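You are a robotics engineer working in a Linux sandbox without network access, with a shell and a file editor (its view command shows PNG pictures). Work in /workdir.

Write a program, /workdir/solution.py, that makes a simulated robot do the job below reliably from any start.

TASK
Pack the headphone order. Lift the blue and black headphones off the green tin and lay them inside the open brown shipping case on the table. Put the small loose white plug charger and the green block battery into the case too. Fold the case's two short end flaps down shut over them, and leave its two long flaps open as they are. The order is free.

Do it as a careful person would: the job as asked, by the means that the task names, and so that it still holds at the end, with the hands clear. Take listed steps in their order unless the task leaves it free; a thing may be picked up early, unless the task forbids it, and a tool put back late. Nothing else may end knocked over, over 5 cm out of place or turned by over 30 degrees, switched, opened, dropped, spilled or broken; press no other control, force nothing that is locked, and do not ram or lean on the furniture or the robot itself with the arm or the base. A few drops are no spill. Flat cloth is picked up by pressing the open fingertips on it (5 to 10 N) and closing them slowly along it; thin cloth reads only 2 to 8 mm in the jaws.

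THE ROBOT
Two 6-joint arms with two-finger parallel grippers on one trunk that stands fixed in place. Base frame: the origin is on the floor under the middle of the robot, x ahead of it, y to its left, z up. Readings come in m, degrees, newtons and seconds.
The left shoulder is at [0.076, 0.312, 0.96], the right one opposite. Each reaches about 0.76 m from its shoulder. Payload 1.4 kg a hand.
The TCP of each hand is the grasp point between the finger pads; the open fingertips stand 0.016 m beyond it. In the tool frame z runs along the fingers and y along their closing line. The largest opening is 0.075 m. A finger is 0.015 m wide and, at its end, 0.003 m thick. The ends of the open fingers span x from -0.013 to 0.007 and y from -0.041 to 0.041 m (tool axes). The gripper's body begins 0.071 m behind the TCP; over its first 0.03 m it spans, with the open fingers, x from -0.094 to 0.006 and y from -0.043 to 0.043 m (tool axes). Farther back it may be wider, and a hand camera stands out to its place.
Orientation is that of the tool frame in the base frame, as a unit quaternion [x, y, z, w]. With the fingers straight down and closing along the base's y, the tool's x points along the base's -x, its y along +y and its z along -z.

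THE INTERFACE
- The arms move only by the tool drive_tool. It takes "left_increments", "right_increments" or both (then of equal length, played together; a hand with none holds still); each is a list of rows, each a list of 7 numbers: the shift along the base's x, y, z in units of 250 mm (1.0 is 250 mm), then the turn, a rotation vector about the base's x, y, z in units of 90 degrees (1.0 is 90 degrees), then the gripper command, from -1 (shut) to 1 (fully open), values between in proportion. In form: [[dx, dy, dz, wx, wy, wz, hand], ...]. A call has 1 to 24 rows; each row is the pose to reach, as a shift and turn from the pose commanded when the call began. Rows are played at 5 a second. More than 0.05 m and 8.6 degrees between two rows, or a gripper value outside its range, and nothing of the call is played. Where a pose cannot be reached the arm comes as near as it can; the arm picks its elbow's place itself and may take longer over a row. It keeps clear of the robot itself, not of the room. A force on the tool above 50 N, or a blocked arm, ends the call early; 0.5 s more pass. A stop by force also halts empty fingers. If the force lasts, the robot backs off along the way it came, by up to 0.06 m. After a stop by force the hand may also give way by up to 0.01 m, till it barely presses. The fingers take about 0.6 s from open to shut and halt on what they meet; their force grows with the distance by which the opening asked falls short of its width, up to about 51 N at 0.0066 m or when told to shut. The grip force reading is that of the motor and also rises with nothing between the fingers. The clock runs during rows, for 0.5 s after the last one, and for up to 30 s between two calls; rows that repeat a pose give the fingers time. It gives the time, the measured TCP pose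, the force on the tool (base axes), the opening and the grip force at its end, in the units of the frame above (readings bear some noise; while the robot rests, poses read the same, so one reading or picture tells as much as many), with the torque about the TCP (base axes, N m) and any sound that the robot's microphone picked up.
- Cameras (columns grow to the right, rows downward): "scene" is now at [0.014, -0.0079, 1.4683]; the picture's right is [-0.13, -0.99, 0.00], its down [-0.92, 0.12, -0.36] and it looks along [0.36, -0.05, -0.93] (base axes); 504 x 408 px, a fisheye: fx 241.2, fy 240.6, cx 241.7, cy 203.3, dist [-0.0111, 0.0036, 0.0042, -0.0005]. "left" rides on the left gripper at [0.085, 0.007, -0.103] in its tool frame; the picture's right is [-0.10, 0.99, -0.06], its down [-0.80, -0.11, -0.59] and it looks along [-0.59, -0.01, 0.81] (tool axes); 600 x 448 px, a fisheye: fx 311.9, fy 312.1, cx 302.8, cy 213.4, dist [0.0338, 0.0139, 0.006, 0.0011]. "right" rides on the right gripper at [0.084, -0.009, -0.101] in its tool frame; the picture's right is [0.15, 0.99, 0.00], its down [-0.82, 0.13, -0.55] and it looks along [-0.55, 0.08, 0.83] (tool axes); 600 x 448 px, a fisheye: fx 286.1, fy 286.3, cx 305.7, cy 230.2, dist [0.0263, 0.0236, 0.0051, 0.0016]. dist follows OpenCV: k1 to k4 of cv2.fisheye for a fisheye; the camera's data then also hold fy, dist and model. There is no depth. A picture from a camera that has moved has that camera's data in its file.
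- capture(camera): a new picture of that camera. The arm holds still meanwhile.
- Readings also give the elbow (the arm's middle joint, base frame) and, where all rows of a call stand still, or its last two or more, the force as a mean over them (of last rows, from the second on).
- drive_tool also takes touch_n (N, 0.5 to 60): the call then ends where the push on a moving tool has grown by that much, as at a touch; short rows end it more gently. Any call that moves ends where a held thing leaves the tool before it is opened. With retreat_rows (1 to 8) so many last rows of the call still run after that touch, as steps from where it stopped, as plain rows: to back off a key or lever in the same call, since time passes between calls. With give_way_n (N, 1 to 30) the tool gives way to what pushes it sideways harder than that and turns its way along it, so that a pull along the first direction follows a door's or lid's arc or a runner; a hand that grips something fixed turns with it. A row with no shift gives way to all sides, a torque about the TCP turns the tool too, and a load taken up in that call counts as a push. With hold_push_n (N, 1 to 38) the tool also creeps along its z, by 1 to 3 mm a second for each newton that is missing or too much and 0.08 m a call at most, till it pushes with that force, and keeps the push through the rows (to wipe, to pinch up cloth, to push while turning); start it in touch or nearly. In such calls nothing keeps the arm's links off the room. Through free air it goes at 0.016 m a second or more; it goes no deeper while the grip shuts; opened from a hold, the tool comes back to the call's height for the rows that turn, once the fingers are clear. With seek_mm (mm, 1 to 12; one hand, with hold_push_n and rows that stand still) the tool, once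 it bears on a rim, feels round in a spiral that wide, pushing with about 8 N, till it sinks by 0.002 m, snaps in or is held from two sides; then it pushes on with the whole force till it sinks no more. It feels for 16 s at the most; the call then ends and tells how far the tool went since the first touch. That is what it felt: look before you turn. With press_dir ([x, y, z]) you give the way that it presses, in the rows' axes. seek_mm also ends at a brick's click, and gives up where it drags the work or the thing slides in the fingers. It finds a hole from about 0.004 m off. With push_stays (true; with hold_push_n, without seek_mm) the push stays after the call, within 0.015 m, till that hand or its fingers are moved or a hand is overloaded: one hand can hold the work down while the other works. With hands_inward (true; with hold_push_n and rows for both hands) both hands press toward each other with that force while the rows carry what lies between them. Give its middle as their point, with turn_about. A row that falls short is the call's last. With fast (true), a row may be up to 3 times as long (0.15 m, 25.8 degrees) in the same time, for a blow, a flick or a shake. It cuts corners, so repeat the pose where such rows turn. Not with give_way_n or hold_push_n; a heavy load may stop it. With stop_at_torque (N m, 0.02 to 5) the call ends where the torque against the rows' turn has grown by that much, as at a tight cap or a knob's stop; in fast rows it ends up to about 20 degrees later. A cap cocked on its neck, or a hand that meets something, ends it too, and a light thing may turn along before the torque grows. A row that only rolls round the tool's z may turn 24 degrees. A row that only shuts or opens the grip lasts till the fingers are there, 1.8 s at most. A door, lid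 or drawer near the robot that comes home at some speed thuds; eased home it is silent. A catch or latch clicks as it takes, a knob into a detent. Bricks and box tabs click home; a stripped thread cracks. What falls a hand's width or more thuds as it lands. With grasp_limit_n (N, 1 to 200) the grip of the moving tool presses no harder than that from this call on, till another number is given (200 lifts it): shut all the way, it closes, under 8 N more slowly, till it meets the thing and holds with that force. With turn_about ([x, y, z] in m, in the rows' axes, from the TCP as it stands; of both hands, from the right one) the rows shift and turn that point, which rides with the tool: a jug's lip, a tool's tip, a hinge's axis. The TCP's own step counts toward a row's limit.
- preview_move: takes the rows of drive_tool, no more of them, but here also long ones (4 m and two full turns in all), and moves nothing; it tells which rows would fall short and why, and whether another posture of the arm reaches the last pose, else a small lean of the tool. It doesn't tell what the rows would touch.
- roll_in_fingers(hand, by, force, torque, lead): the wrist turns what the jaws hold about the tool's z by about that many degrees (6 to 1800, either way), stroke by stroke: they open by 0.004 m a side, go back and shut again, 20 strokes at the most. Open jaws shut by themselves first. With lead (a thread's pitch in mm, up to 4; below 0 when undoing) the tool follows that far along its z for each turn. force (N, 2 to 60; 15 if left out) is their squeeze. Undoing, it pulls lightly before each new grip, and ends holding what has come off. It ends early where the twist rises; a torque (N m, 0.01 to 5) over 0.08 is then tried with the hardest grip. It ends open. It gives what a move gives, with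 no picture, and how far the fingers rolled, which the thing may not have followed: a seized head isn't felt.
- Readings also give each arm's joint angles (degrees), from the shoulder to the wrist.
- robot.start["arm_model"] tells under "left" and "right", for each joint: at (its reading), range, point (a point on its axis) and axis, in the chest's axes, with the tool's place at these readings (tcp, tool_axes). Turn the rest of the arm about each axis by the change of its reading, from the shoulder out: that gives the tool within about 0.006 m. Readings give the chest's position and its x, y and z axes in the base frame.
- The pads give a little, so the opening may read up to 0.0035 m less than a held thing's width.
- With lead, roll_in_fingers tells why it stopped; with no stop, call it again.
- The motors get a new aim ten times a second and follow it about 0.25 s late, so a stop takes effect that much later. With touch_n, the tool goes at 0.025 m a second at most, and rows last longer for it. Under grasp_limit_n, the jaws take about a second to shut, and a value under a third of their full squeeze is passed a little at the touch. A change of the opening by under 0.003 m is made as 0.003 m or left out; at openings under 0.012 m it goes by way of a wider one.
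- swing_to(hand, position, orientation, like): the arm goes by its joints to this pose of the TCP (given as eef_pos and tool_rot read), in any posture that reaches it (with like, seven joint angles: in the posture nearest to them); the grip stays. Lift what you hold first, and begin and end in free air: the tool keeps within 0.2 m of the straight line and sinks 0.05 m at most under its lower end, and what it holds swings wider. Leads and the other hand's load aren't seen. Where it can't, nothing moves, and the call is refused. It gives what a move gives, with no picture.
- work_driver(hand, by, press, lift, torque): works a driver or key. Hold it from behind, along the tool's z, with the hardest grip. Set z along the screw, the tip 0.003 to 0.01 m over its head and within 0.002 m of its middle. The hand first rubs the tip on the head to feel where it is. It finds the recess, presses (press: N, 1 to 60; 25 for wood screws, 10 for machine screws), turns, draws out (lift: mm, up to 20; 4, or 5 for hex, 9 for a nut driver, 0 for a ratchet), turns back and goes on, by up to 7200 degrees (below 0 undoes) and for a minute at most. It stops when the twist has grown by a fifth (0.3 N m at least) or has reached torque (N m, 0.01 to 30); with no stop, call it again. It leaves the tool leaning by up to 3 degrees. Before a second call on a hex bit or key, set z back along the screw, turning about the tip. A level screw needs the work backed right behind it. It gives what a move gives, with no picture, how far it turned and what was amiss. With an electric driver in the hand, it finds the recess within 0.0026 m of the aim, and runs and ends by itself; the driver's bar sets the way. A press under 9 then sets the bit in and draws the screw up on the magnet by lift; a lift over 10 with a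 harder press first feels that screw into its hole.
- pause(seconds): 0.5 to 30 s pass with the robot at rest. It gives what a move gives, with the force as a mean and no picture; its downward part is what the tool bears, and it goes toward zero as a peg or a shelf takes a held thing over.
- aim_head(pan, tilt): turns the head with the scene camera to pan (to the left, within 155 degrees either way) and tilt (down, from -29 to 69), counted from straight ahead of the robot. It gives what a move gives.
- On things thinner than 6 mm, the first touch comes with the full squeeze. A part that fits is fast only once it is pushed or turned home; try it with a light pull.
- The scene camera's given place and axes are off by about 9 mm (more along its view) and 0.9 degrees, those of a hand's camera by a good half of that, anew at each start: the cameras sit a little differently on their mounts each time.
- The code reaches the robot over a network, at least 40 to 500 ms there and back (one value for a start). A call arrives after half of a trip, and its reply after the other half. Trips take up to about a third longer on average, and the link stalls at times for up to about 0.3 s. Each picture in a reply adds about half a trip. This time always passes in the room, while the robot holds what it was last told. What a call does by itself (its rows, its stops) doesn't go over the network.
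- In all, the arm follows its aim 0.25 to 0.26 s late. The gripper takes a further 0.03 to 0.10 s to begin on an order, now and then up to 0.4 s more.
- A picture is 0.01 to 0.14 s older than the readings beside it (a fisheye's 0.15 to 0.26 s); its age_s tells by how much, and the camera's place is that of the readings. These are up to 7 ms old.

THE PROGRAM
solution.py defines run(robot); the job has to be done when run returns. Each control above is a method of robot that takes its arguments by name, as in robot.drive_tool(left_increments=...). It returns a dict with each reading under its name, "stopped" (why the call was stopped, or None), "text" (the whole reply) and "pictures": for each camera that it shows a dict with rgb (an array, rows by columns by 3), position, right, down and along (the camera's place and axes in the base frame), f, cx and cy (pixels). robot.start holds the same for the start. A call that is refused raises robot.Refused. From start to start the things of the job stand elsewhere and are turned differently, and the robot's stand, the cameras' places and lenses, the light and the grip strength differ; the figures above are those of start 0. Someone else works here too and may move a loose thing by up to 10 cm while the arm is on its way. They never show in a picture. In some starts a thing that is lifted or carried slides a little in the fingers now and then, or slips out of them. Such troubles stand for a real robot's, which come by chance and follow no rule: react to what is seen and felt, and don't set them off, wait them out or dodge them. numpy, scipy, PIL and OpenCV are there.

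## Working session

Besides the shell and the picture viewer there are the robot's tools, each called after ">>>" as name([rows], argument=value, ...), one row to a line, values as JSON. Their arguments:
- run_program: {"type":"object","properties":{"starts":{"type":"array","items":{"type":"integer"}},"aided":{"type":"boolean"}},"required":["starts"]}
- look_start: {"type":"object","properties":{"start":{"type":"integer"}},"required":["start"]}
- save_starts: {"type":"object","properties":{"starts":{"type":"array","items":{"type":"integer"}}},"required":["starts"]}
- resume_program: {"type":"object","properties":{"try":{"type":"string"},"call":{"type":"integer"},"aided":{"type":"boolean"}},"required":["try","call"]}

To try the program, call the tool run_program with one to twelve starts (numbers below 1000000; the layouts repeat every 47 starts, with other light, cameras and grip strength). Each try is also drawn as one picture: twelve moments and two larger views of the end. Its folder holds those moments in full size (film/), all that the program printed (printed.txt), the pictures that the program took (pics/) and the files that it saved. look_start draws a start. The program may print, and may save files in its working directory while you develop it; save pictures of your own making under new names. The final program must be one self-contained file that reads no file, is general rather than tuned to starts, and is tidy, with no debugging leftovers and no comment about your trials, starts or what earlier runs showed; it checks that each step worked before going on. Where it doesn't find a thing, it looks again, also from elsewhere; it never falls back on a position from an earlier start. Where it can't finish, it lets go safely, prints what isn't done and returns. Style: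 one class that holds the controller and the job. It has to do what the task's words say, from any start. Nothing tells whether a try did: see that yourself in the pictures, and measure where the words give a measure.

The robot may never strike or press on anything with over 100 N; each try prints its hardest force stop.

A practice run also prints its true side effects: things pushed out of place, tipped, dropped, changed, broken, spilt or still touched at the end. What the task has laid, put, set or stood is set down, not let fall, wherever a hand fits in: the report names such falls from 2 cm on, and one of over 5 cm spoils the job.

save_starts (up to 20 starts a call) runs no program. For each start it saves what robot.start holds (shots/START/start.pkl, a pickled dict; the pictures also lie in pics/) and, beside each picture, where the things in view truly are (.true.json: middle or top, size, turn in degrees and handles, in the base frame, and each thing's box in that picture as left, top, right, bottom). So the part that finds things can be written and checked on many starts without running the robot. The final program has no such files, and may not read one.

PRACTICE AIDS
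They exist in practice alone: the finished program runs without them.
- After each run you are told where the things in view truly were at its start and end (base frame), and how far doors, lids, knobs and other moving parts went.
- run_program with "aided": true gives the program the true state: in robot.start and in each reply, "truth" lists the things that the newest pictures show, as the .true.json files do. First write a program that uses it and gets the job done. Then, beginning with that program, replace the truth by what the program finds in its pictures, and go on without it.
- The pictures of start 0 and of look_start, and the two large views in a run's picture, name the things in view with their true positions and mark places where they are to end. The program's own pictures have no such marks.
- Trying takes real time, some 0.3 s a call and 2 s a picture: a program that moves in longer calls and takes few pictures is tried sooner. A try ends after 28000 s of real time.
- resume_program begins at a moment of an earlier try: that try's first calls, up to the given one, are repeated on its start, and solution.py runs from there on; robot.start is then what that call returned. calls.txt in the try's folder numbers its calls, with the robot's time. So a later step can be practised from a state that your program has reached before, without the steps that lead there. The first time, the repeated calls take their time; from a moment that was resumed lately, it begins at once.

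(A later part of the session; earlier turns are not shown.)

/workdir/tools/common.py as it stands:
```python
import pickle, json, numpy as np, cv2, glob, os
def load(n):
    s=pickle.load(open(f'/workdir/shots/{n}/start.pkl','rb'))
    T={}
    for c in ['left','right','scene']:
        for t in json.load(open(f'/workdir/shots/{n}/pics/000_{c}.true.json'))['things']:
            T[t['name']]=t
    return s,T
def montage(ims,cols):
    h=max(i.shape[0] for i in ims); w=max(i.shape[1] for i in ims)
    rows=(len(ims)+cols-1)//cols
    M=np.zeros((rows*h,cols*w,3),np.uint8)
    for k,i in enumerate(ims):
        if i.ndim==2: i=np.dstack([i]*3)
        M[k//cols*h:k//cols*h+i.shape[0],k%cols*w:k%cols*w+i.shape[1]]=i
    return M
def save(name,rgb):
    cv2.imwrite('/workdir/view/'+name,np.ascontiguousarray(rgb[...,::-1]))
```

```bash
cd /workdir && python3 - <<'E'
import sys; sys.path.insert(0,'tools')
from common import *
def f(t): 
    return '   --   ' if not t else '%.2f %5.2f %4d'%(t['centre'][0],t['centre'][1],t['yaw'])+('' if t['tilt']<3 else ' T%d'%t['tilt'])
for n in range(60):
    s,T=load(n)
    c=T['empty shipping case']
    print('%2d'%n,'z%.3f'%c['foot_top_z'][0],'C',f(c),c['size'],'H',f(T.get('headphones')),'P',f(T.get('plug charger')),'B',f(T.get('block battery')),T.get('block battery',{}).get('size',[0,0,0])[2])
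ims=[]
for n in range(12):
    s,T=load(n); ims.append(s['pictures']['scene']['rgb'])
save('m.png',montage(ims,4))
E
```

```text
 0 z0.714 C 0.59  0.05   -8 [0.283, 0.228, 0.103] H 0.55  0.33  -75 P 0.51 -0.24    0 B 0.51 -0.19  132 0.045
 1 z0.816 C 0.56 -0.04 -105 [0.304, 0.245, 0.111] H 0.57  0.30 -105 P 0.37 -0.27  -99 B 0.47 -0.36   21 0.051
 2 z0.705 C 0.59  0.06  -35 [0.268, 0.216, 0.098] H 0.57  0.33  -96 P 0.58 -0.20 -154 B 0.43 -0.23   59 0.045
 3 z0.796 C 0.43  0.07  102 [0.321, 0.258, 0.117] H 0.51  0.43  -73 P 0.45 -0.19 -147 B 0.32 -0.15 -169 0.051
 4 z0.735 C 0.52 -0.04   34 [0.284, 0.228, 0.103] H 0.41  0.20  -67 P 0.66 -0.24  -79 B 0.56 -0.28  -34 0.046
 5 z0.810 C 0.58 -0.19 -164 [0.329, 0.265, 0.12] H 0.61  0.12  -82 P    --    B 0.49 -0.62  141 0.052
 6 z0.741 C 0.60  0.04  123 [0.295, 0.237, 0.107] H 0.61  0.33 -104 P 0.46 -0.18  169 B 0.43 -0.29   97 0.047
 7 z0.710 C 0.52 -0.05  142 [0.278, 0.223, 0.101] H 0.75  0.10 -124 P 0.38 -0.26   -5 B 0.29 -0.20  -55 0.045
 8 z0.716 C 0.59 -0.05   54 [0.27, 0.217, 0.098] H 0.36  0.23  -37 P    --    B    --    0
 9 z0.824 C 0.59  0.25  175 [0.331, 0.267, 0.12] H 0.68  0.60  -83 P 0.68 -0.11 -163 B 0.43 -0.07 -144 0.052
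10 z0.797 C 0.67 -0.02 -116 [0.313, 0.252, 0.114] H 0.72  0.37  -89 P 0.60 -0.28  162 B 0.53 -0.35  160 0.051
11 z0.705 C 0.52 -0.03 -173 [0.273, 0.22, 0.099] H 0.57  0.28 -111 P 0.42 -0.28    6 B 0.35 -0.34   -9 0.046
12 z0.803 C 0.58  0.15    2 [0.304, 0.245, 0.111] H 0.63  0.42 -104 P 0.58 -0.28   31 B 0.58 -0.23 -161 0.051
13 z0.712 C 0.57  0.01   -9 [0.274, 0.221, 0.1] H 0.73  0.26  -83 P    --    B 0.47 -0.27   98 0.045
14 z0.824 C 0.50  0.05   79 [0.342, 0.276, 0.124] H 0.57  0.41 -100 P 0.45 -0.28   95 B 0.45 -0.22   49 0.052
15 z0.716 C 0.49 -0.12    0 [0.27, 0.218, 0.098] H 0.54  0.26  -90 P    --    B 0.36 -0.28  144 0.045
16 z0.803 C 0.54 -0.12 -102 [0.314, 0.253, 0.114] H 0.67  0.31  -94 P 0.50 -0.37  -98 B 0.43 -0.37   79 0.051
17 z0.710 C 0.57 -0.03  163 [0.288, 0.232, 0.105] H 0.71  0.23  -94 P 0.46 -0.28   11 B    --    0
18 z0.731 C 0.57 -0.10   -4 [0.276, 0.222, 0.1] H 0.60  0.24 -112 P 0.49 -0.32  103 B 0.44 -0.27   -2 0.046
19 z0.801 C 0.48  0.06  -97 [0.353, 0.285, 0.129] H 0.50  0.42  -78 P 0.45 -0.25 -174 B 0.37 -0.19  -96 0.052
20 z0.707 C 0.51  0.10  180 [0.264, 0.213, 0.096] H 0.57  0.37  -70 P 0.59 -0.23  -68 B 0.40 -0.11   34 0.045
21 z0.723 C 0.62 -0.12 -168 [0.284, 0.229, 0.103] H 0.65  0.22  -89 P 0.41 -0.27  123 B 0.40 -0.34  171 0.046
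22 z0.735 C 0.58 -0.00  101 [0.276, 0.223, 0.1] H 0.55  0.35  -98 P 0.59 -0.23  116 B 0.39 -0.16  -32 0.047
23 z0.716 C 0.59 -0.03  174 [0.283, 0.228, 0.103] H 0.65  0.28  -98 P 0.47 -0.23  -78 B 0.45 -0.30   32 0.046
24 z0.706 C 0.46 -0.09   85 [0.287, 0.231, 0.104] H 0.60  0.22  -90 P 0.45 -0.38 -134 B 0.39 -0.29   -9 0.045
25 z0.706 C 0.45 -0.06  -64 [0.264, 0.212, 0.096] H 0.46  0.29 -104 P 0.47 -0.28  172 B 0.35 -0.27  165 0.045
26 z0.726 C 0.57 -0.04  172 [0.285, 0.23, 0.104] H 0.60  0.31  -72 P 0.53 -0.26   64 B 0.39 -0.15  -53 0.047
27 z0.718 C 0.40  0.01  -94 [0.292, 0.235, 0.106] H 0.49  0.35  -83 P 0.53 -0.29  163 B 0.43 -0.26  -79 0.046
28 z0.742 C 0.51  0.06  131 [0.287, 0.231, 0.104] H 0.49  0.37  -92 P 0.46 -0.24   89 B 0.41 -0.25   14 0.047
29 z0.732 C 0.50 -0.08  104 [0.275, 0.222, 0.1] H 0.49  0.30 -106 P 0.41 -0.30   -6 B 0.29 -0.30 -122 0.047
30 z0.808 C 0.54  0.27   -3 [0.347, 0.279, 0.126] H 0.63  0.62  -89 P 0.62  0.03  -28 B 0.58 -0.06  -13 0.052
31 z0.729 C 0.56 -0.11   19 [0.292, 0.235, 0.106] H 0.61  0.25  -92 P 0.58 -0.36  -60 B 0.45 -0.35  119 0.046
32 z0.708 C 0.56  0.08  -72 [0.287, 0.231, 0.104] H 0.57  0.35  -91 P 0.53 -0.22   70 B 0.43 -0.22  -54 0.045
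33 z0.718 C 0.55  0.05   -7 [0.288, 0.232, 0.105] H 0.60  0.33  -96 P 0.49 -0.23   -4 B 0.40 -0.28   99 0.046
34 z0.740 C 0.60 -0.01  -19 [0.289, 0.233, 0.105] H 0.60  0.29 -109 P 0.55 -0.24   51 B 0.39 -0.23   53 0.047
35 z0.737 C 0.57  0.03 -111 [0.29, 0.233, 0.105] H 0.55  0.36  -86 P 0.45 -0.30  -71 B 0.50 -0.21 -160 0.047
36 z0.806 C 0.52  0.03  -62 [0.337, 0.271, 0.122] H 0.55  0.40  -78 P 0.47 -0.25 -110 B 0.39 -0.27 -164 0.052
37 z0.803 C 0.62  0.03 -150 [0.342, 0.276, 0.125] H 0.75  0.32  -97 P 0.62 -0.34  -35 B 0.54 -0.27  162 0.051
38 z0.730 C 0.52 -0.01  102 [0.29, 0.233, 0.105] H 0.61  0.26  -96 P 0.48 -0.28  -86 B 0.41 -0.30 -100 0.047
39 z0.782 C 0.72 -0.10  -84 [0.32, 0.258, 0.116] H 0.76  0.34  -88 P 0.56 -0.30  -14 B 0.48 -0.18    3 0.05
40 z0.788 C 0.70  0.00   75 [0.317, 0.255, 0.115] H 0.75  0.30 -104 P 0.70 -0.34   83 B 0.65 -0.25   77 0.05
41 z0.817 C 0.67  0.05   52 [0.316, 0.255, 0.115] H 0.69  0.39 -100 P 0.55 -0.23   50 B 0.43 -0.32  -59 0.052
42 z0.792 C 0.57 -0.06    9 [0.302, 0.243, 0.11] H 0.58  0.33  -83 P 0.57 -0.30  143 B 0.38 -0.27 -169 0.05
43 z0.707 C 0.50 -0.03   -3 [0.275, 0.221, 0.1] H 0.56  0.28 -106 P    --    B 0.39 -0.32   92 0.045
44 z0.800 C 0.55  0.20  167 [0.339, 0.273, 0.123] H 0.64  0.59  -83 P 0.46 -0.03  156 B 0.38 -0.04 -137 0.051
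45 z0.709 C 0.55 -0.06  -53 [0.276, 0.222, 0.1] H 0.59  0.26 -108 P 0.45 -0.31  -96 B 0.39 -0.29  109 0.045
46 z0.810 C 0.55  0.37 -114 [0.334, 0.269, 0.121] H 0.36  0.71  -69 P 0.74  0.19  115 B 0.63  0.12  160 0.051
47 z0.714 C 0.59  0.05   -8 [0.283, 0.228, 0.103] H 0.55  0.33  -75 P 0.51 -0.24    0 B 0.51 -0.19  132 0.045
48 z0.816 C 0.56 -0.04 -105 [0.304, 0.245, 0.111] H 0.57  0.30 -105 P 0.37 -0.27  -99 B 0.47 -0.36   21 0.051
49 z0.705 C 0.59  0.06  -35 [0.268, 0.216, 0.098] H 0.57  0.33  -96 P 0.58 -0.20 -154 B 0.43 -0.23   59 0.045
50 z0.796 C 0.43  0.07  102 [0.321, 0.258, 0.117] H 0.51  0.43  -73 P 0.45 -0.19 -147 B 0.32 -0.15 -169 0.051
51 z0.735 C 0.52 -0.04   34 [0.284, 0.228, 0.103] H 0.41  0.20  -67 P 0.66 -0.24  -79 B 0.56 -0.28  -34 0.046
52 z0.810 C 0.58 -0.19 -164 [0.329, 0.265, 0.12] H 0.61  0.12  -82 P    --    B 0.49 -0.62  141 0.052
53 z0.741 C 0.60  0.04  123 [0.295, 0.237, 0.107] H 0.61  0.33 -104 P 0.46 -0.18  169 B 0.43 -0.29   97 0.047
54 z0.710 C 0.52 -0.05  142 [0.278, 0.223, 0.101] H 0.75  0.10 -124 P 0.38 -0.26   -5 B 0.29 -0.20  -55 0.045
55 z0.716 C 0.59 -0.05   54 [0.27, 0.217, 0.098] H 0.36  0.23  -37 P    --    B    --    0
56 z0.824 C 0.59  0.25  175 [0.331, 0.267, 0.12] H 0.68  0.60  -83 P 0.68 -0.11 -163 B 0.43 -0.07 -144 0.052
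57 z0.797 C 0.67 -0.02 -116 [0.313, 0.252, 0.114] H 0.72  0.37  -89 P 0.60 -0.28  162 B 0.53 -0.35  160 0.051
58 z0.705 C 0.52 -0.03 -173 [0.273, 0.22, 0.099] H 0.57  0.28 -111 P 0.42 -0.28    6 B 0.35 -0.34   -9 0.046
59 z0.803 C 0.58  0.15    2 [0.304, 0.245, 0.111] H 0.63  0.42 -104 P 0.58 -0.28   31 B 0.58 -0.23 -161 0.051
```

View /workdir/view/m.png

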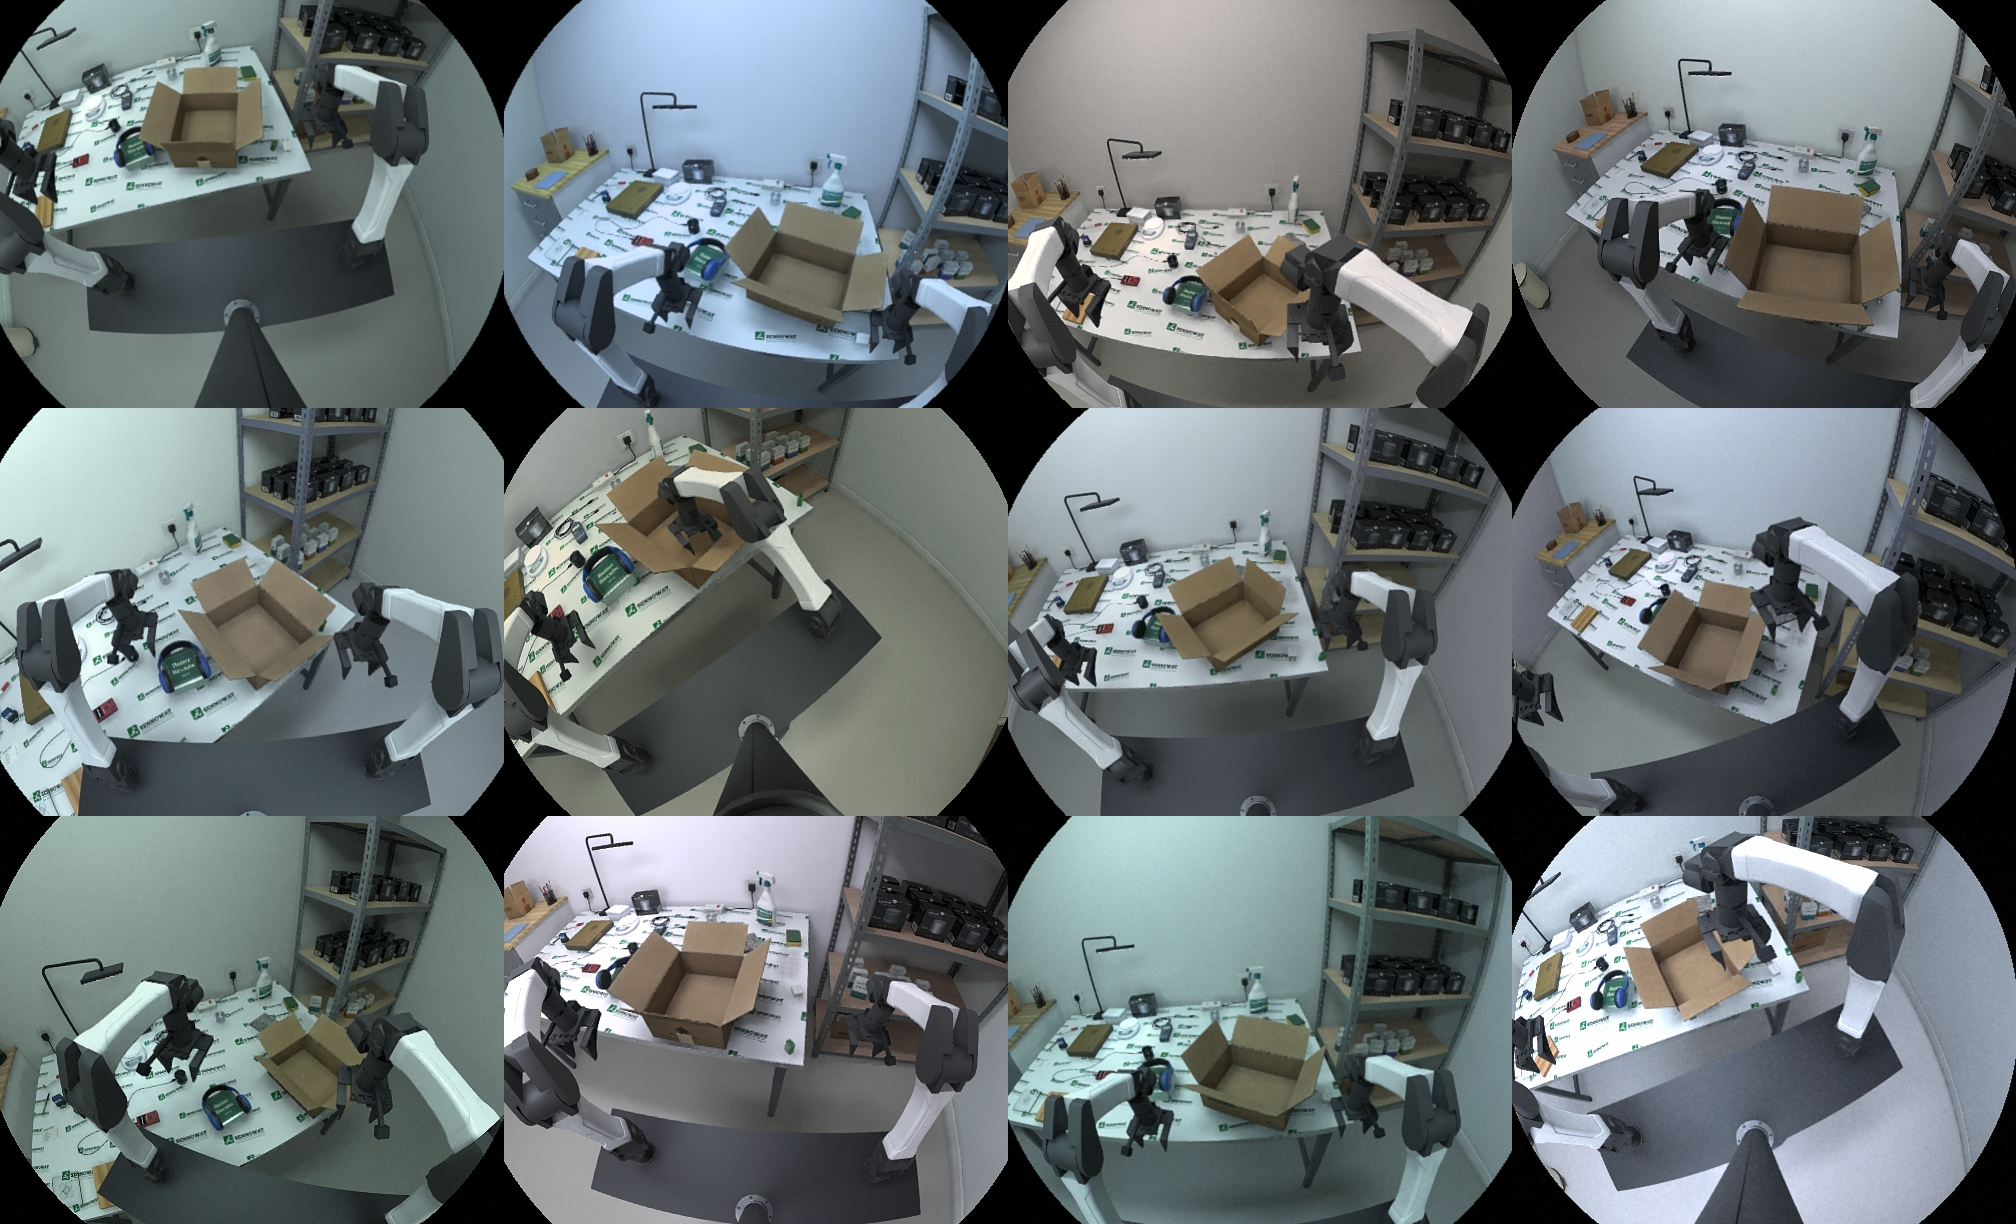

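```bash
cd /workdir && python3 - <<'E'
import sys; sys.path.insert(0,'tools')
from common import *
for name,fn in [('headphones','h'),('plug charger','p'),('block battery','b')]:
    c=[]
    for n in range(60):
        s,T=load(n)
        for cam in ['left','right']:
            for t in json.load(open(f'shots/{n}/pics/000_{cam}.true.json'))['things']:
                if t['name']==name:
                    b=t['box']
                    if b[0]>0 and b[1]>0 and b[2]<600 and b[3]<448: c.append(((b[2]-b[0])*(b[3]-b[1]),n,cam,b,s['pictures'][cam]['rgb']))
    c.sort(key=lambda x:-x[0])
    ims=[]
    for a,n,cam,b,im in c[:8 if fn=='h' else 4]:
        cx,cy=(b[0]+b[2])/2,(b[1]+b[3])/2; r=max(b[2]-b[0],b[3]-b[1])*0.7
        k=150/r
        ims.append(cv2.warpAffine(im,np.array([[k,0,150-k*cx],[0,k,150-k*cy]]),(300,300),flags=cv2.INTER_CUBIC))
    globals()[fn]=ims
    if fn=='h': allims=ims
    else: allims=allims+ims
save('m.png',montage(allims,4))
E
```

```text
Traceback (most recent call last):
  File "<stdin>", line 10, in <module>
KeyError: 'box'
```

View /workdir/view/m.png

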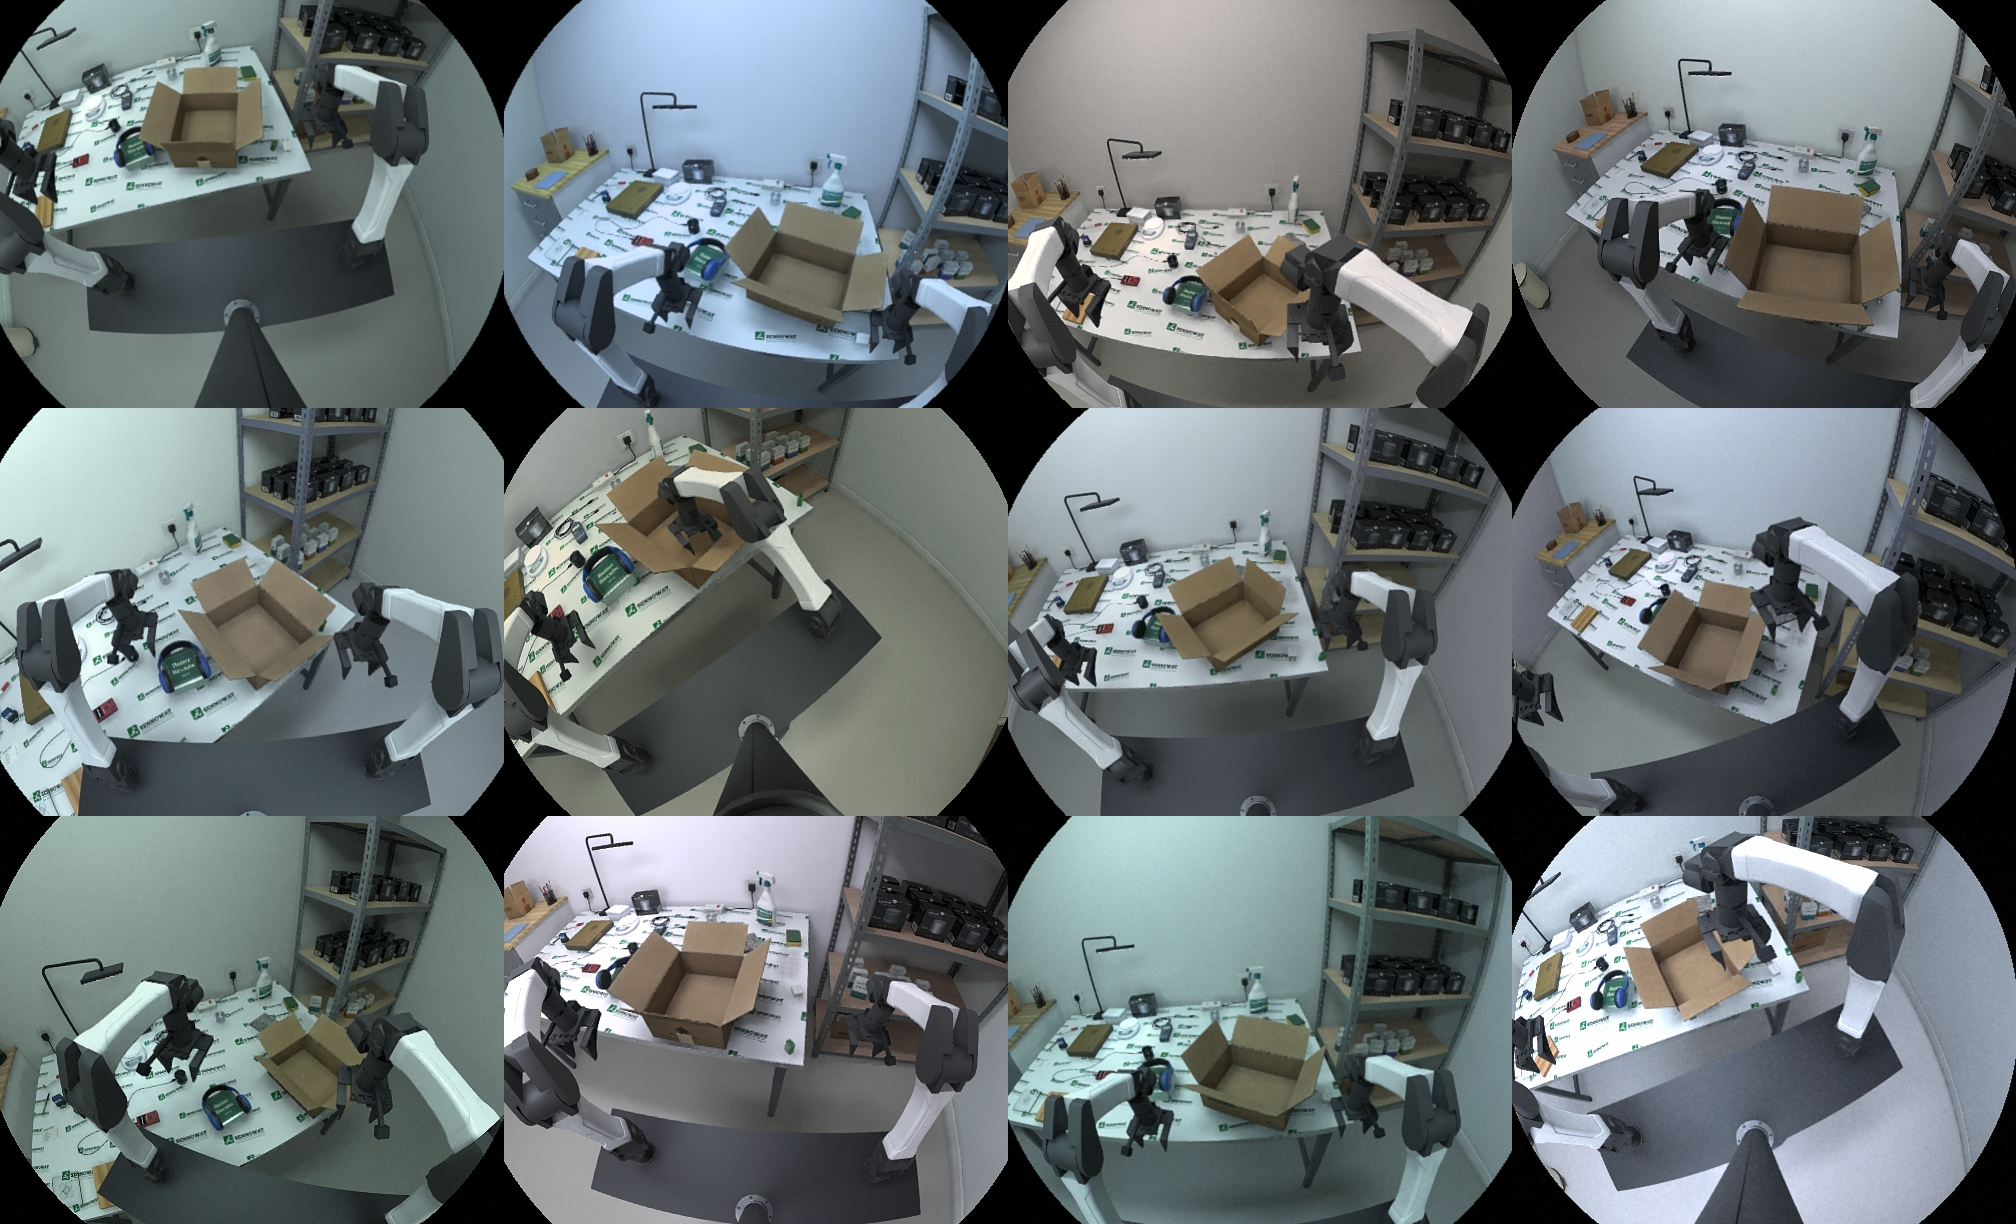

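```bash
cd /workdir && python3 - <<'E'
import sys; sys.path.insert(0,'tools')
from common import *
for name,fn in [('headphones','h'),('plug charger','p'),('block battery','b')]:
    c=[]
    for n in range(60):
        s,T=load(n)
        for cam in ['left','right']:
            for t in json.load(open(f'shots/{n}/pics/000_{cam}.true.json'))['things']:
                if t['name']==name and 'box' in t:
                    b=t['box']
                    if b[0]>0 and b[1]>0 and b[2]<600 and b[3]<448: c.append(((b[2]-b[0])*(b[3]-b[1]),n,cam,b,s['pictures'][cam]['rgb']))
    c.sort(key=lambda x:-x[0])
    ims=[]
    for a,n,cam,b,im in c[:4]:
        cx,cy=(b[0]+b[2])/2,(b[1]+b[3])/2; r=max(b[2]-b[0],b[3]-b[1])*0.7
        k=150/r
        ims.append(cv2.warpAffine(im,np.array([[k,0,150-k*cx],[0,k,150-k*cy]]),(300,300),flags=cv2.INTER_CUBIC))
    if fn=='h': allims=ims
    else: allims=allims+ims
save('m.png',montage(allims,4))
E
```

```text
(no output)
```

View /workdir/view/m.png

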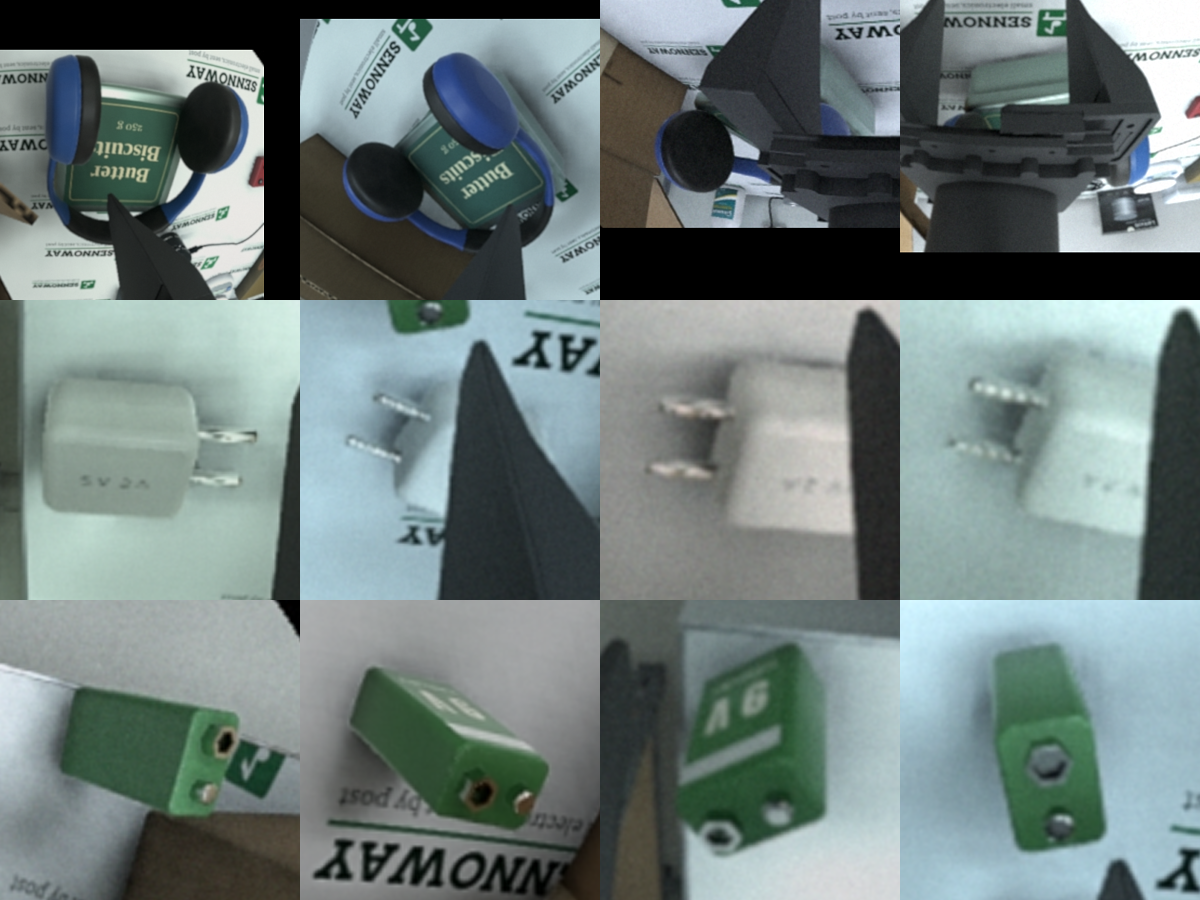

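```bash
cd /workdir && cat > tools/kin0.py <<'E'
import numpy as np
from scipy.spatial.transform import Rotation as Rot
def fk_model(m,q):
    R=np.eye(3); t=np.zeros(3); pts=[]; axs=[]
    for a,p,ax,qq in zip(m['at'],m['point'],m['axis'],q):
        p=np.array(p); ax=np.array(ax)
        pts.append(R@p+t); axs.append(R@ax)
        r=Rot.from_rotvec(ax*np.radians(qq-a)).as_matrix()
        t=t+R@(p-r@p); R=R@r
    return R@np.array(m['tcp'])+t, R@np.array(m['tool_axes']).T, np.array(pts), np.array(axs)
E
python3 - <<'E'
import sys; sys.path.insert(0,'tools')
from common import *
from kin0 import *
np.set_printoptions(precision=4,suppress=True,linewidth=200)
for n in [0,5]:
  s,T=load(n)
  for h in ['left','right']:
    p,R,pts,axs=fk_model(s['arm_model'][h],[0,0,0,90,90,90,0])
    print(h,p,R.ravel()); 
    if n==0: print(np.hstack([pts,axs]))
for n in range(8):
    s,T=load(n)
    print(s['head pan, tilt'],s['pictures']['scene']['position'],[ (s['pictures'][c]['f'],s['pictures'][c]['rgb'].shape[:2]) for c in ['scene','left','right']])
    for h in ['left','right']:
        R=Rot.from_quat(s[h+'_tool_rot']).as_matrix(); P=s['pictures'][h]
        print('   ',R.T@(P['position']-s[h+'_eef_pos']),R.T@P['along'],R.T@P['right'])
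E
cat > solution.py <<'E'
import numpy as np, time, pickle
from scipy.spatial.transform import Rotation as Rot
def run(robot):
    def show(n,r,full=False):
        print('==',n,round(time.time()-t0,1),list(r.get('pictures',{}).keys()), r.get('stopped'))
        if full: print(r['text']); print([k for k in r])
    t0=time.time()
    print([a for a in dir(robot) if not a.startswith('_')])
    r=robot.drive_tool(right_increments=[[0,0,0.16*k,0,0,0,1] for k in range(1,5)]); show('drive',r,True)
    r=robot.aim_head(pan=0,tilt=60); show('aim',r)
    r=robot.preview_move(right_increments=[[1.5,0,0,0,0,0,1]]); show('prev',r,True)
    r=robot.capture(camera='scene'); show('cap',r,True)
    def q(z,x):
        z=np.array(z,float); z/=np.linalg.norm(z); x=np.array(x,float); x-=z*(x@z); x/=np.linalg.norm(x)
        return Rot.from_matrix(np.c_[x,np.cross(z,x),z]).as_quat().tolist()
    r=robot.swing_to(hand='right',position=[0.45,-0.02,1.15],orientation=q([1,0.7,0],[0,0,-1])); show('swing',r,True)
    r=robot.swing_to(hand='left',position=[0.33,0.12,1.1],orientation=q([0.25,-1,-0.6],[0,0,-1])); show('swing',r)
    for c in ['scene','left']: robot.capture(camera=c)
    r=robot.swing_to(hand='right',position=[0.425,0.016,1.194],orientation=q([1,0.7,0],[-0.7,1,0])); show('swing',r)
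    for c in ['scene','left']: robot.capture(camera=c)
    r=robot.swing_to(hand='right',position=[0.475,-0.056,1.194],orientation=q([1,0.7,0],[0.7,-1,0])); show('swing',r)
    for c in ['scene','left','right']: robot.capture(camera=c)
    r=robot.drive_tool(right_increments=[[0,0,0,0,0,0,-1]]); show('drive',r,True)
    for c in ['scene','left','right']: robot.capture(camera=c)
    show('end',r)
E
```

```text
left [0.2811 0.3    0.0836] [-1.     -0.0001 -0.     -0.0001  1.     -0.0001  0.0001 -0.0001 -1.    ]
[[ 0.06    0.3    -0.0409  0.      0.     -1.    ]
 [ 0.0799  0.3     0.     -0.0001  1.      0.    ]
 [ 0.0799  0.3     0.      0.      0.      0.    ]
 [ 0.08    0.3     0.264  -0.0001  1.      0.    ]
 [ 0.325   0.2999  0.324  -0.0001  1.      0.    ]
 [ 0.3645  0.3     0.2499  1.      0.0001 -0.0001]
 [ 0.3251  0.3     0.2147  0.      0.0001  1.    ]]
right [ 0.281  -0.3     0.0837] [-1.     -0.      0.      0.      1.      0.0001 -0.      0.0001 -1.    ]
[[ 0.06   -0.3    -0.0409  0.      0.      1.    ]
 [ 0.08   -0.2999  0.      0.      1.      0.    ]
 [ 0.08   -0.2999  0.      0.      0.      0.    ]
 [ 0.08   -0.3     0.264   0.      1.      0.    ]
 [ 0.325  -0.3     0.324   0.      1.      0.    ]
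 [ 0.3645 -0.3     0.25   -1.      0.      0.    ]
 [ 0.325  -0.3     0.2147  0.      0.0001 -1.    ]]
left [0.2809 0.3    0.0836] [-1.      0.0001  0.      0.0001  1.      0.0001 -0.      0.     -1.    ]
right [ 0.2811 -0.3     0.0837] [-1.     -0.0001  0.0001 -0.0001  1.     -0.     -0.0001 -0.     -1.    ]
[-7.5, 68.8] [ 0.014  -0.0079  1.4683] [(241.2, (408, 504)), (311.9, (448, 600)), (286.1, (448, 600))]
    [ 0.0847  0.0069 -0.1033] [-0.5891 -0.0138  0.8079] [-0.1024  0.993  -0.0577]
    [ 0.0842 -0.0088 -0.101 ] [-0.5458  0.0855  0.8335] [ 0.1523  0.9883 -0.0016]
[12.3, 35.4] [0.05   0.0208 1.5158] [(238.7, (408, 504)), (292.3, (448, 600)), (286.8, (448, 600))]
    [ 0.0844  0.0019 -0.1009] [-0.5886 -0.0466  0.8071] [-0.0652  0.9979  0.0099]
    [ 0.0751 -0.0083 -0.1006] [-0.6375  0.0745  0.7668] [ 0.0537  0.9972 -0.0523]
[6.6, 32.4] [0.0535 0.0116 1.521 ] [(251.3, (408, 504)), (319.0, (448, 600)), (282.8, (448, 600))]
    [ 0.0783  0.0012 -0.1028] [-0.5774 -0.0712  0.8134] [-0.161   0.9866 -0.028 ]
    [ 0.0846 -0.0125 -0.1045] [-0.6049  0.1194  0.7873] [ 0.1398  0.9893 -0.0425]
[23.8, 44.3] [0.0373 0.0368 1.5011] [(241.4, (408, 504)), (292.5, (448, 600)), (269.3, (448, 600))]
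    [ 0.0751  0.003  -0.1006] [-0.6172 -0.1087  0.7792] [-0.1596  0.9872  0.0114]
    [ 0.081  -0.0124 -0.1004] [-0.6038  0.0667  0.7943] [ 0.057   0.9976 -0.0405]
[-2.7, 50.5] [ 0.0387 -0.0039  1.4916] [(253.3, (408, 504)), (293.9, (448, 600)), (275.0, (448, 600))]
    [ 0.085   0.0121 -0.1042] [-0.6169 -0.1013  0.7804] [-0.1848  0.9826 -0.0185]
    [ 0.0829 -0.0077 -0.105 ] [-0.6     0.0819  0.7959] [0.1423 0.9898 0.0054]
[-36.5, 66.7] [ 0.0058 -0.0383  1.4688] [(249.5, (408, 504)), (281.2, (448, 600)), (285.2, (448, 600))]
    [ 0.081   0.0118 -0.1064] [-0.546  -0.0972  0.8322] [-0.0906  0.9942  0.0566]
    [ 0.084  -0.0025 -0.1045] [-0.57   -0.0012  0.8216] [0.1187 0.9893 0.0838]
[-6.3, 50.5] [ 0.0382 -0.0093  1.4916] [(236.0, (408, 504)), (293.0, (448, 600)), (290.7, (448, 600))]
    [ 0.0785  0.0109 -0.1019] [-0.6389 -0.0497  0.7677] [-0.0267  0.9988  0.0425]
    [ 0.0815 -0.0109 -0.1046] [-0.5503  0.0753  0.8315] [ 0.0658  0.9967 -0.0468]
[-22.1, 50.9] [ 0.0321 -0.0317  1.491 ] [(238.0, (408, 504)), (292.1, (448, 600)), (296.9, (448, 600))]
    [ 0.0856  0.0117 -0.1066] [-0.5791 -0.0177  0.815 ] [-0.0272  0.9997  0.0023]
    [ 0.0773 -0.0084 -0.1024] [-0.6623  0.0486  0.7476] [ 0.0284  0.9987 -0.0398]
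```

>>> run_program(starts=[0], aided=true)

```text
start 0: the program ran to its end; ended at 16 s after 19 calls; force stops 0; side effects: none; picture: runs/004_start0/film.png
truly, at the start (base frame, m): headphones middle [0.554, 0.327, 0.797], turned -75.0 degrees; case top [0.593, 0.051, 0.719], turned -8.0 degrees; plug charger middle [0.513, -0.238, 0.725], turned 0.0 degrees; empty shipping case middle [0.593, 0.051, 0.765], turned -8.0 degrees; block battery middle [0.507, -0.188, 0.736], turned 132.0 degrees; empty shipping case right flap middle [0.778, 0.025, 0.847], turned to 57.2 degrees (shut -90.0, open 60.0); empty shipping case left flap middle [0.438, 0.073, 0.87], turned to 18.1 degrees (shut -90.0, open 60.0); empty shipping case front flap middle [0.572, -0.099, 0.86], turned to 45.1 degrees (shut -90.0, open 60.0); biscuit tin lid middle [0.554, 0.327, 0.758], turned -75.0 degrees
truly, at the end (base frame, m): headphones middle [0.554, 0.327, 0.797], turned -75.0 degrees; case top [0.593, 0.051, 0.719], turned -8.0 degrees; plug charger middle [0.513, -0.238, 0.725], turned 0.0 degrees; empty shipping case middle [0.593, 0.051, 0.765], turned -8.0 degrees; block battery middle [0.507, -0.188, 0.736], turned 132.0 degrees; empty shipping case right flap middle [0.778, 0.025, 0.847], turned to 57.2 degrees (shut -90.0, open 60.0); empty shipping case left flap middle [0.438, 0.073, 0.87], turned to 18.1 degrees (shut -90.0, open 60.0); empty shipping case front flap middle [0.572, -0.099, 0.86], turned to 45.1 degrees (shut -90.0, open 60.0); empty shipping case back flap middle [0.614, 0.201, 0.86], turned to 45.1 degrees (shut -90.0, open 60.0)
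truly, parts that move: empty shipping case right flap turns from -90 (shut) to 60 (open) degrees: 57.2 at the start, 57.2 to 57.2 on the way, 57.2 at the end; empty shipping case left flap turns from -90 (shut) to 60 (open) degrees: 18.1 at the start, 18.1 to 18.1 on the way, 18.1 at the end; empty shipping case front flap turns from -90 (shut) to 60 (open) degrees: 45.1 at the start, 45.1 to 45.1 on the way, 45.1 at the end; empty shipping case back flap turns from -90 (shut) to 60 (open) degrees: 45.1 at the start, 45.1 to 45.1 on the way, 45.1 at the end
t_wrist_torque: [0.01, 0.04, 0.01]
left_opening: 0.0749
left_grasp_force: 0.1
left_joint angles: [-35.3, 5.0, 0.0, 88.3, 86.5, 90.6, -35.1]
left_elbow: [0.095, 0.3251, 1.2231]
right_eef_pos: [0.4521, -0.0193, 1.1484]
right_tool_rot: [-0.211, 0.677, 0.213, 0.672]
right_contact_force: [3.1, 0.7, 0.4]
right_wrist_torque: [-0.04, -0.01, -0.03]
right_opening: 0.0749
right_grasp_force: 0.0
right_joint angles: [35.9, -6.1, 0.0, 116.5, -20.0, 91.0, 0.3]
right_elbow: [0.0529, -0.3051, 1.222]
chest position: [0.0002, 0.0, 0.9599]
chest axes: [[1.0, 0.0, 0.0], [0.0, 1.0, 0.0], [0.0, 0.0, 1.0]]
head pan, tilt: [-0.1, 60.0]
['stopped', 'text', 't', 'left_eef_pos', 'left_tool_rot', 'left_contact_force', 'left_wrist_torque', 'left_opening', 'left_grasp_force', 'left_joint angles', 'left_elbow', 'right_eef_pos', 'right_tool_rot', 'right_contact_force', 'right_wrist_torque', 'right_opening', 'right_grasp_force', 'right_joint angles', 'right_elbow', 'chest position', 'chest axes', 'head pan, tilt', 'truth', 'pictures']
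== swing 4.5 [] None
== swing 7.1 [] None
== swing 10.0 [] None
== drive 13.4 [] None
t: 14.7
left_eef_pos: [0.3322, 0.1209, 1.1004]
left_tool_rot: [0.532, 0.685, -0.304, 0.394]
left_contact_force: [3.2, -0.1, 2.8]
left_mean force: [1.77, -0.11, 1.73]
left_wrist_torque: [0.02, -0.02, 0.02]
left_opening: 0.0749
left_grasp_force: 0.0
left_joint angles: [14.3, -13.5, 0.0, 102.9, 51.2, 40.8, -42.8]
left_elbow: [0.0199, 0.3099, 1.217]
right_eef_pos: [0.4768, -0.0553, 1.1922]
right_tool_rot: [0.628, -0.329, 0.324, -0.627]
right_contact_force: [3.5, 1.9, 1.4]
right_mean force: [3.05, 2.1, 1.31]
right_wrist_torque: [0.02, 0.04, 0.01]
right_opening: 0.0
right_grasp_force: 34.6
right_joint angles: [36.0, -6.3, 0.0, 116.7, -20.1, 91.0, -89.7]
right_elbow: [0.0529, -0.3051, 1.222]
right joints allow a turn about the tool's z of: [200.0, -20.0]
chest position: [0.0002, 0.0, 0.9599]
chest axes: [[1.0, 0.0, 0.0], [0.0, 1.0, 0.0], [0.0, 0.0, 1.0]]
head pan, tilt: [-0.1, 60.0]
['stopped', 'text', 't', 'left_eef_pos', 'left_tool_rot', 'left_contact_force', 'left_mean force', 'left_wrist_torque', 'left_opening', 'left_grasp_force', 'left_joint angles', 'left_elbow', 'right_eef_pos', 'right_tool_rot', 'right_contact_force', 'right_mean force', 'right_wrist_torque', 'right_opening', 'right_grasp_force', 'right_joint angles', 'right_elbow', "right joints allow a turn about the tool's z of", 'chest position', 'chest axes', 'head pan, tilt', 'truth', 'pictures']
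== end 15.9 [] None
```

```bash
cd /workdir && ls runs/004_start0 runs/004_start0/*/ ; cat runs/004_start0/calls.txt | cut -c1-150 | head -8; grep -v -E "^(left_|right_|chest|head)" runs/004_start0/printed.txt | cut -c1-600 | head -22; python3 - <<'E'
import sys; sys.path.insert(0,'tools')
from common import *
fs=sorted(glob.glob('runs/004_start0/pics/*.png'))
print(fs)
ims=[cv2.imread(f)[...,::-1] for f in fs if 'left' in f][-4:]+[cv2.imread(f)[...,::-1] for f in fs if 'right' in f][-2:]
save('m.png',montage(ims,3))
E
```

```text
runs/004_start0:
calls.txt
film
film.png
pics
printed.txt
solution.py

runs/004_start0/film/:
00_0s.png
01_3s.png
02_3s.png
03_7s.png
04_7s.png
05_9s.png
06_9s.png
07_12s.png
08_12s.png
09_15s.png
10_15s.png
11_16s.png

runs/004_start0/pics/:
000_left.json
000_left.png
000_right.json
000_right.png
000_scene.json
000_scene.png
004_scene.json
004_scene.png
007_scene.json
007_scene.png
008_left.json
008_left.png
010_scene.json
010_scene.png
011_left.json
011_left.png
013_scene.json
013_scene.png
014_left.json
014_left.png
015_right.json
015_right.png
017_scene.json
017_scene.png
018_left.json
018_left.png
019_right.json
019_right.png
1 1.5 s drive_tool
2 2.9 s aim_head
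3 3.1 s preview_move
4 3.4 s capture
5 5.2 s swing_to
6 6.7 s swing_to
7 7.0 s capture
8 7.4 s capture
['Refused', 'start']
== drive 0.9 [] None
t: 1.5
right hand out of reach, approached as far as the arm can: row 4 (row 4: joint 4 at its end (1 is at the shoulder); short by 0.037 m and 0.0 degrees)
right joints allow a turn about the tool's z of: [120.0, -120.0]
['stopped', 'text', 't', 'left_eef_pos', 'left_tool_rot', 'left_contact_force', 'left_wrist_torque', 'left_opening', 'left_grasp_force', 'left_joint angles', 'left_elbow', 'right_eef_pos', 'right_tool_rot', 'right_contact_force', 'right_wrist_torque', 'right_opening', 'right_grasp_force', 'right_joint angles', 'right_elbow', 'right hand out of reach, approached as far as the arm can', "right joints allow a turn about the tool's z of", 'chest position', 'chest axes', 'head pan, tilt', 'truth', 'pictures']
== aim 1.6 [] None
== prev 1.8 [] None
right hand would fall short: row 1 (row 1: joint 4 at its end (1 is at the shoulder); short by 0.37 m and 0.0 degrees; no clear posture reaches the last pose from here)
['stopped', 'text', 'right hand would fall short', 'truth', 'pictures']
== cap 2.6 ['scene'] None
taken
['stopped', 'text', 'taken', 'truth', 'pictures']
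== swing 3.6 [] None
t: 5.2
['stopped', 'text', 't', 'left_eef_pos', 'left_tool_rot', 'left_contact_force', 'left_wrist_torque', 'left_opening', 'left_grasp_force', 'left_joint angles', 'left_elbow', 'right_eef_pos', 'right_tool_rot', 'right_contact_force', 'right_wrist_torque', 'right_opening', 'right_grasp_force', 'right_joint angles', 'right_elbow', 'chest position', 'chest axes', 'head pan, tilt', 'truth', 'pictures']
== swing 4.5 [] None
== swing 7.1 [] None
== swing 10.0 [] None
== drive 13.4 [] None
t: 14.7
right joints allow a turn about the tool's z of: [200.0, -20.0]
['runs/004_start0/pics/000_left.png', 'runs/004_start0/pics/000_right.png', 'runs/004_start0/pics/000_scene.png', 'runs/004_start0/pics/004_scene.png', 'runs/004_start0/pics/007_scene.png', 'runs/004_start0/pics/008_left.png', 'runs/004_start0/pics/010_scene.png', 'runs/004_start0/pics/011_left.png', 'runs/004_start0/pics/013_scene.png', 'runs/004_start0/pics/014_left.png', 'runs/004_start0/pics/015_right.png', 'runs/004_start0/pics/017_scene.png', 'runs/004_start0/pics/018_left.png', 'runs/004_start0/pics/019_right.png']
```

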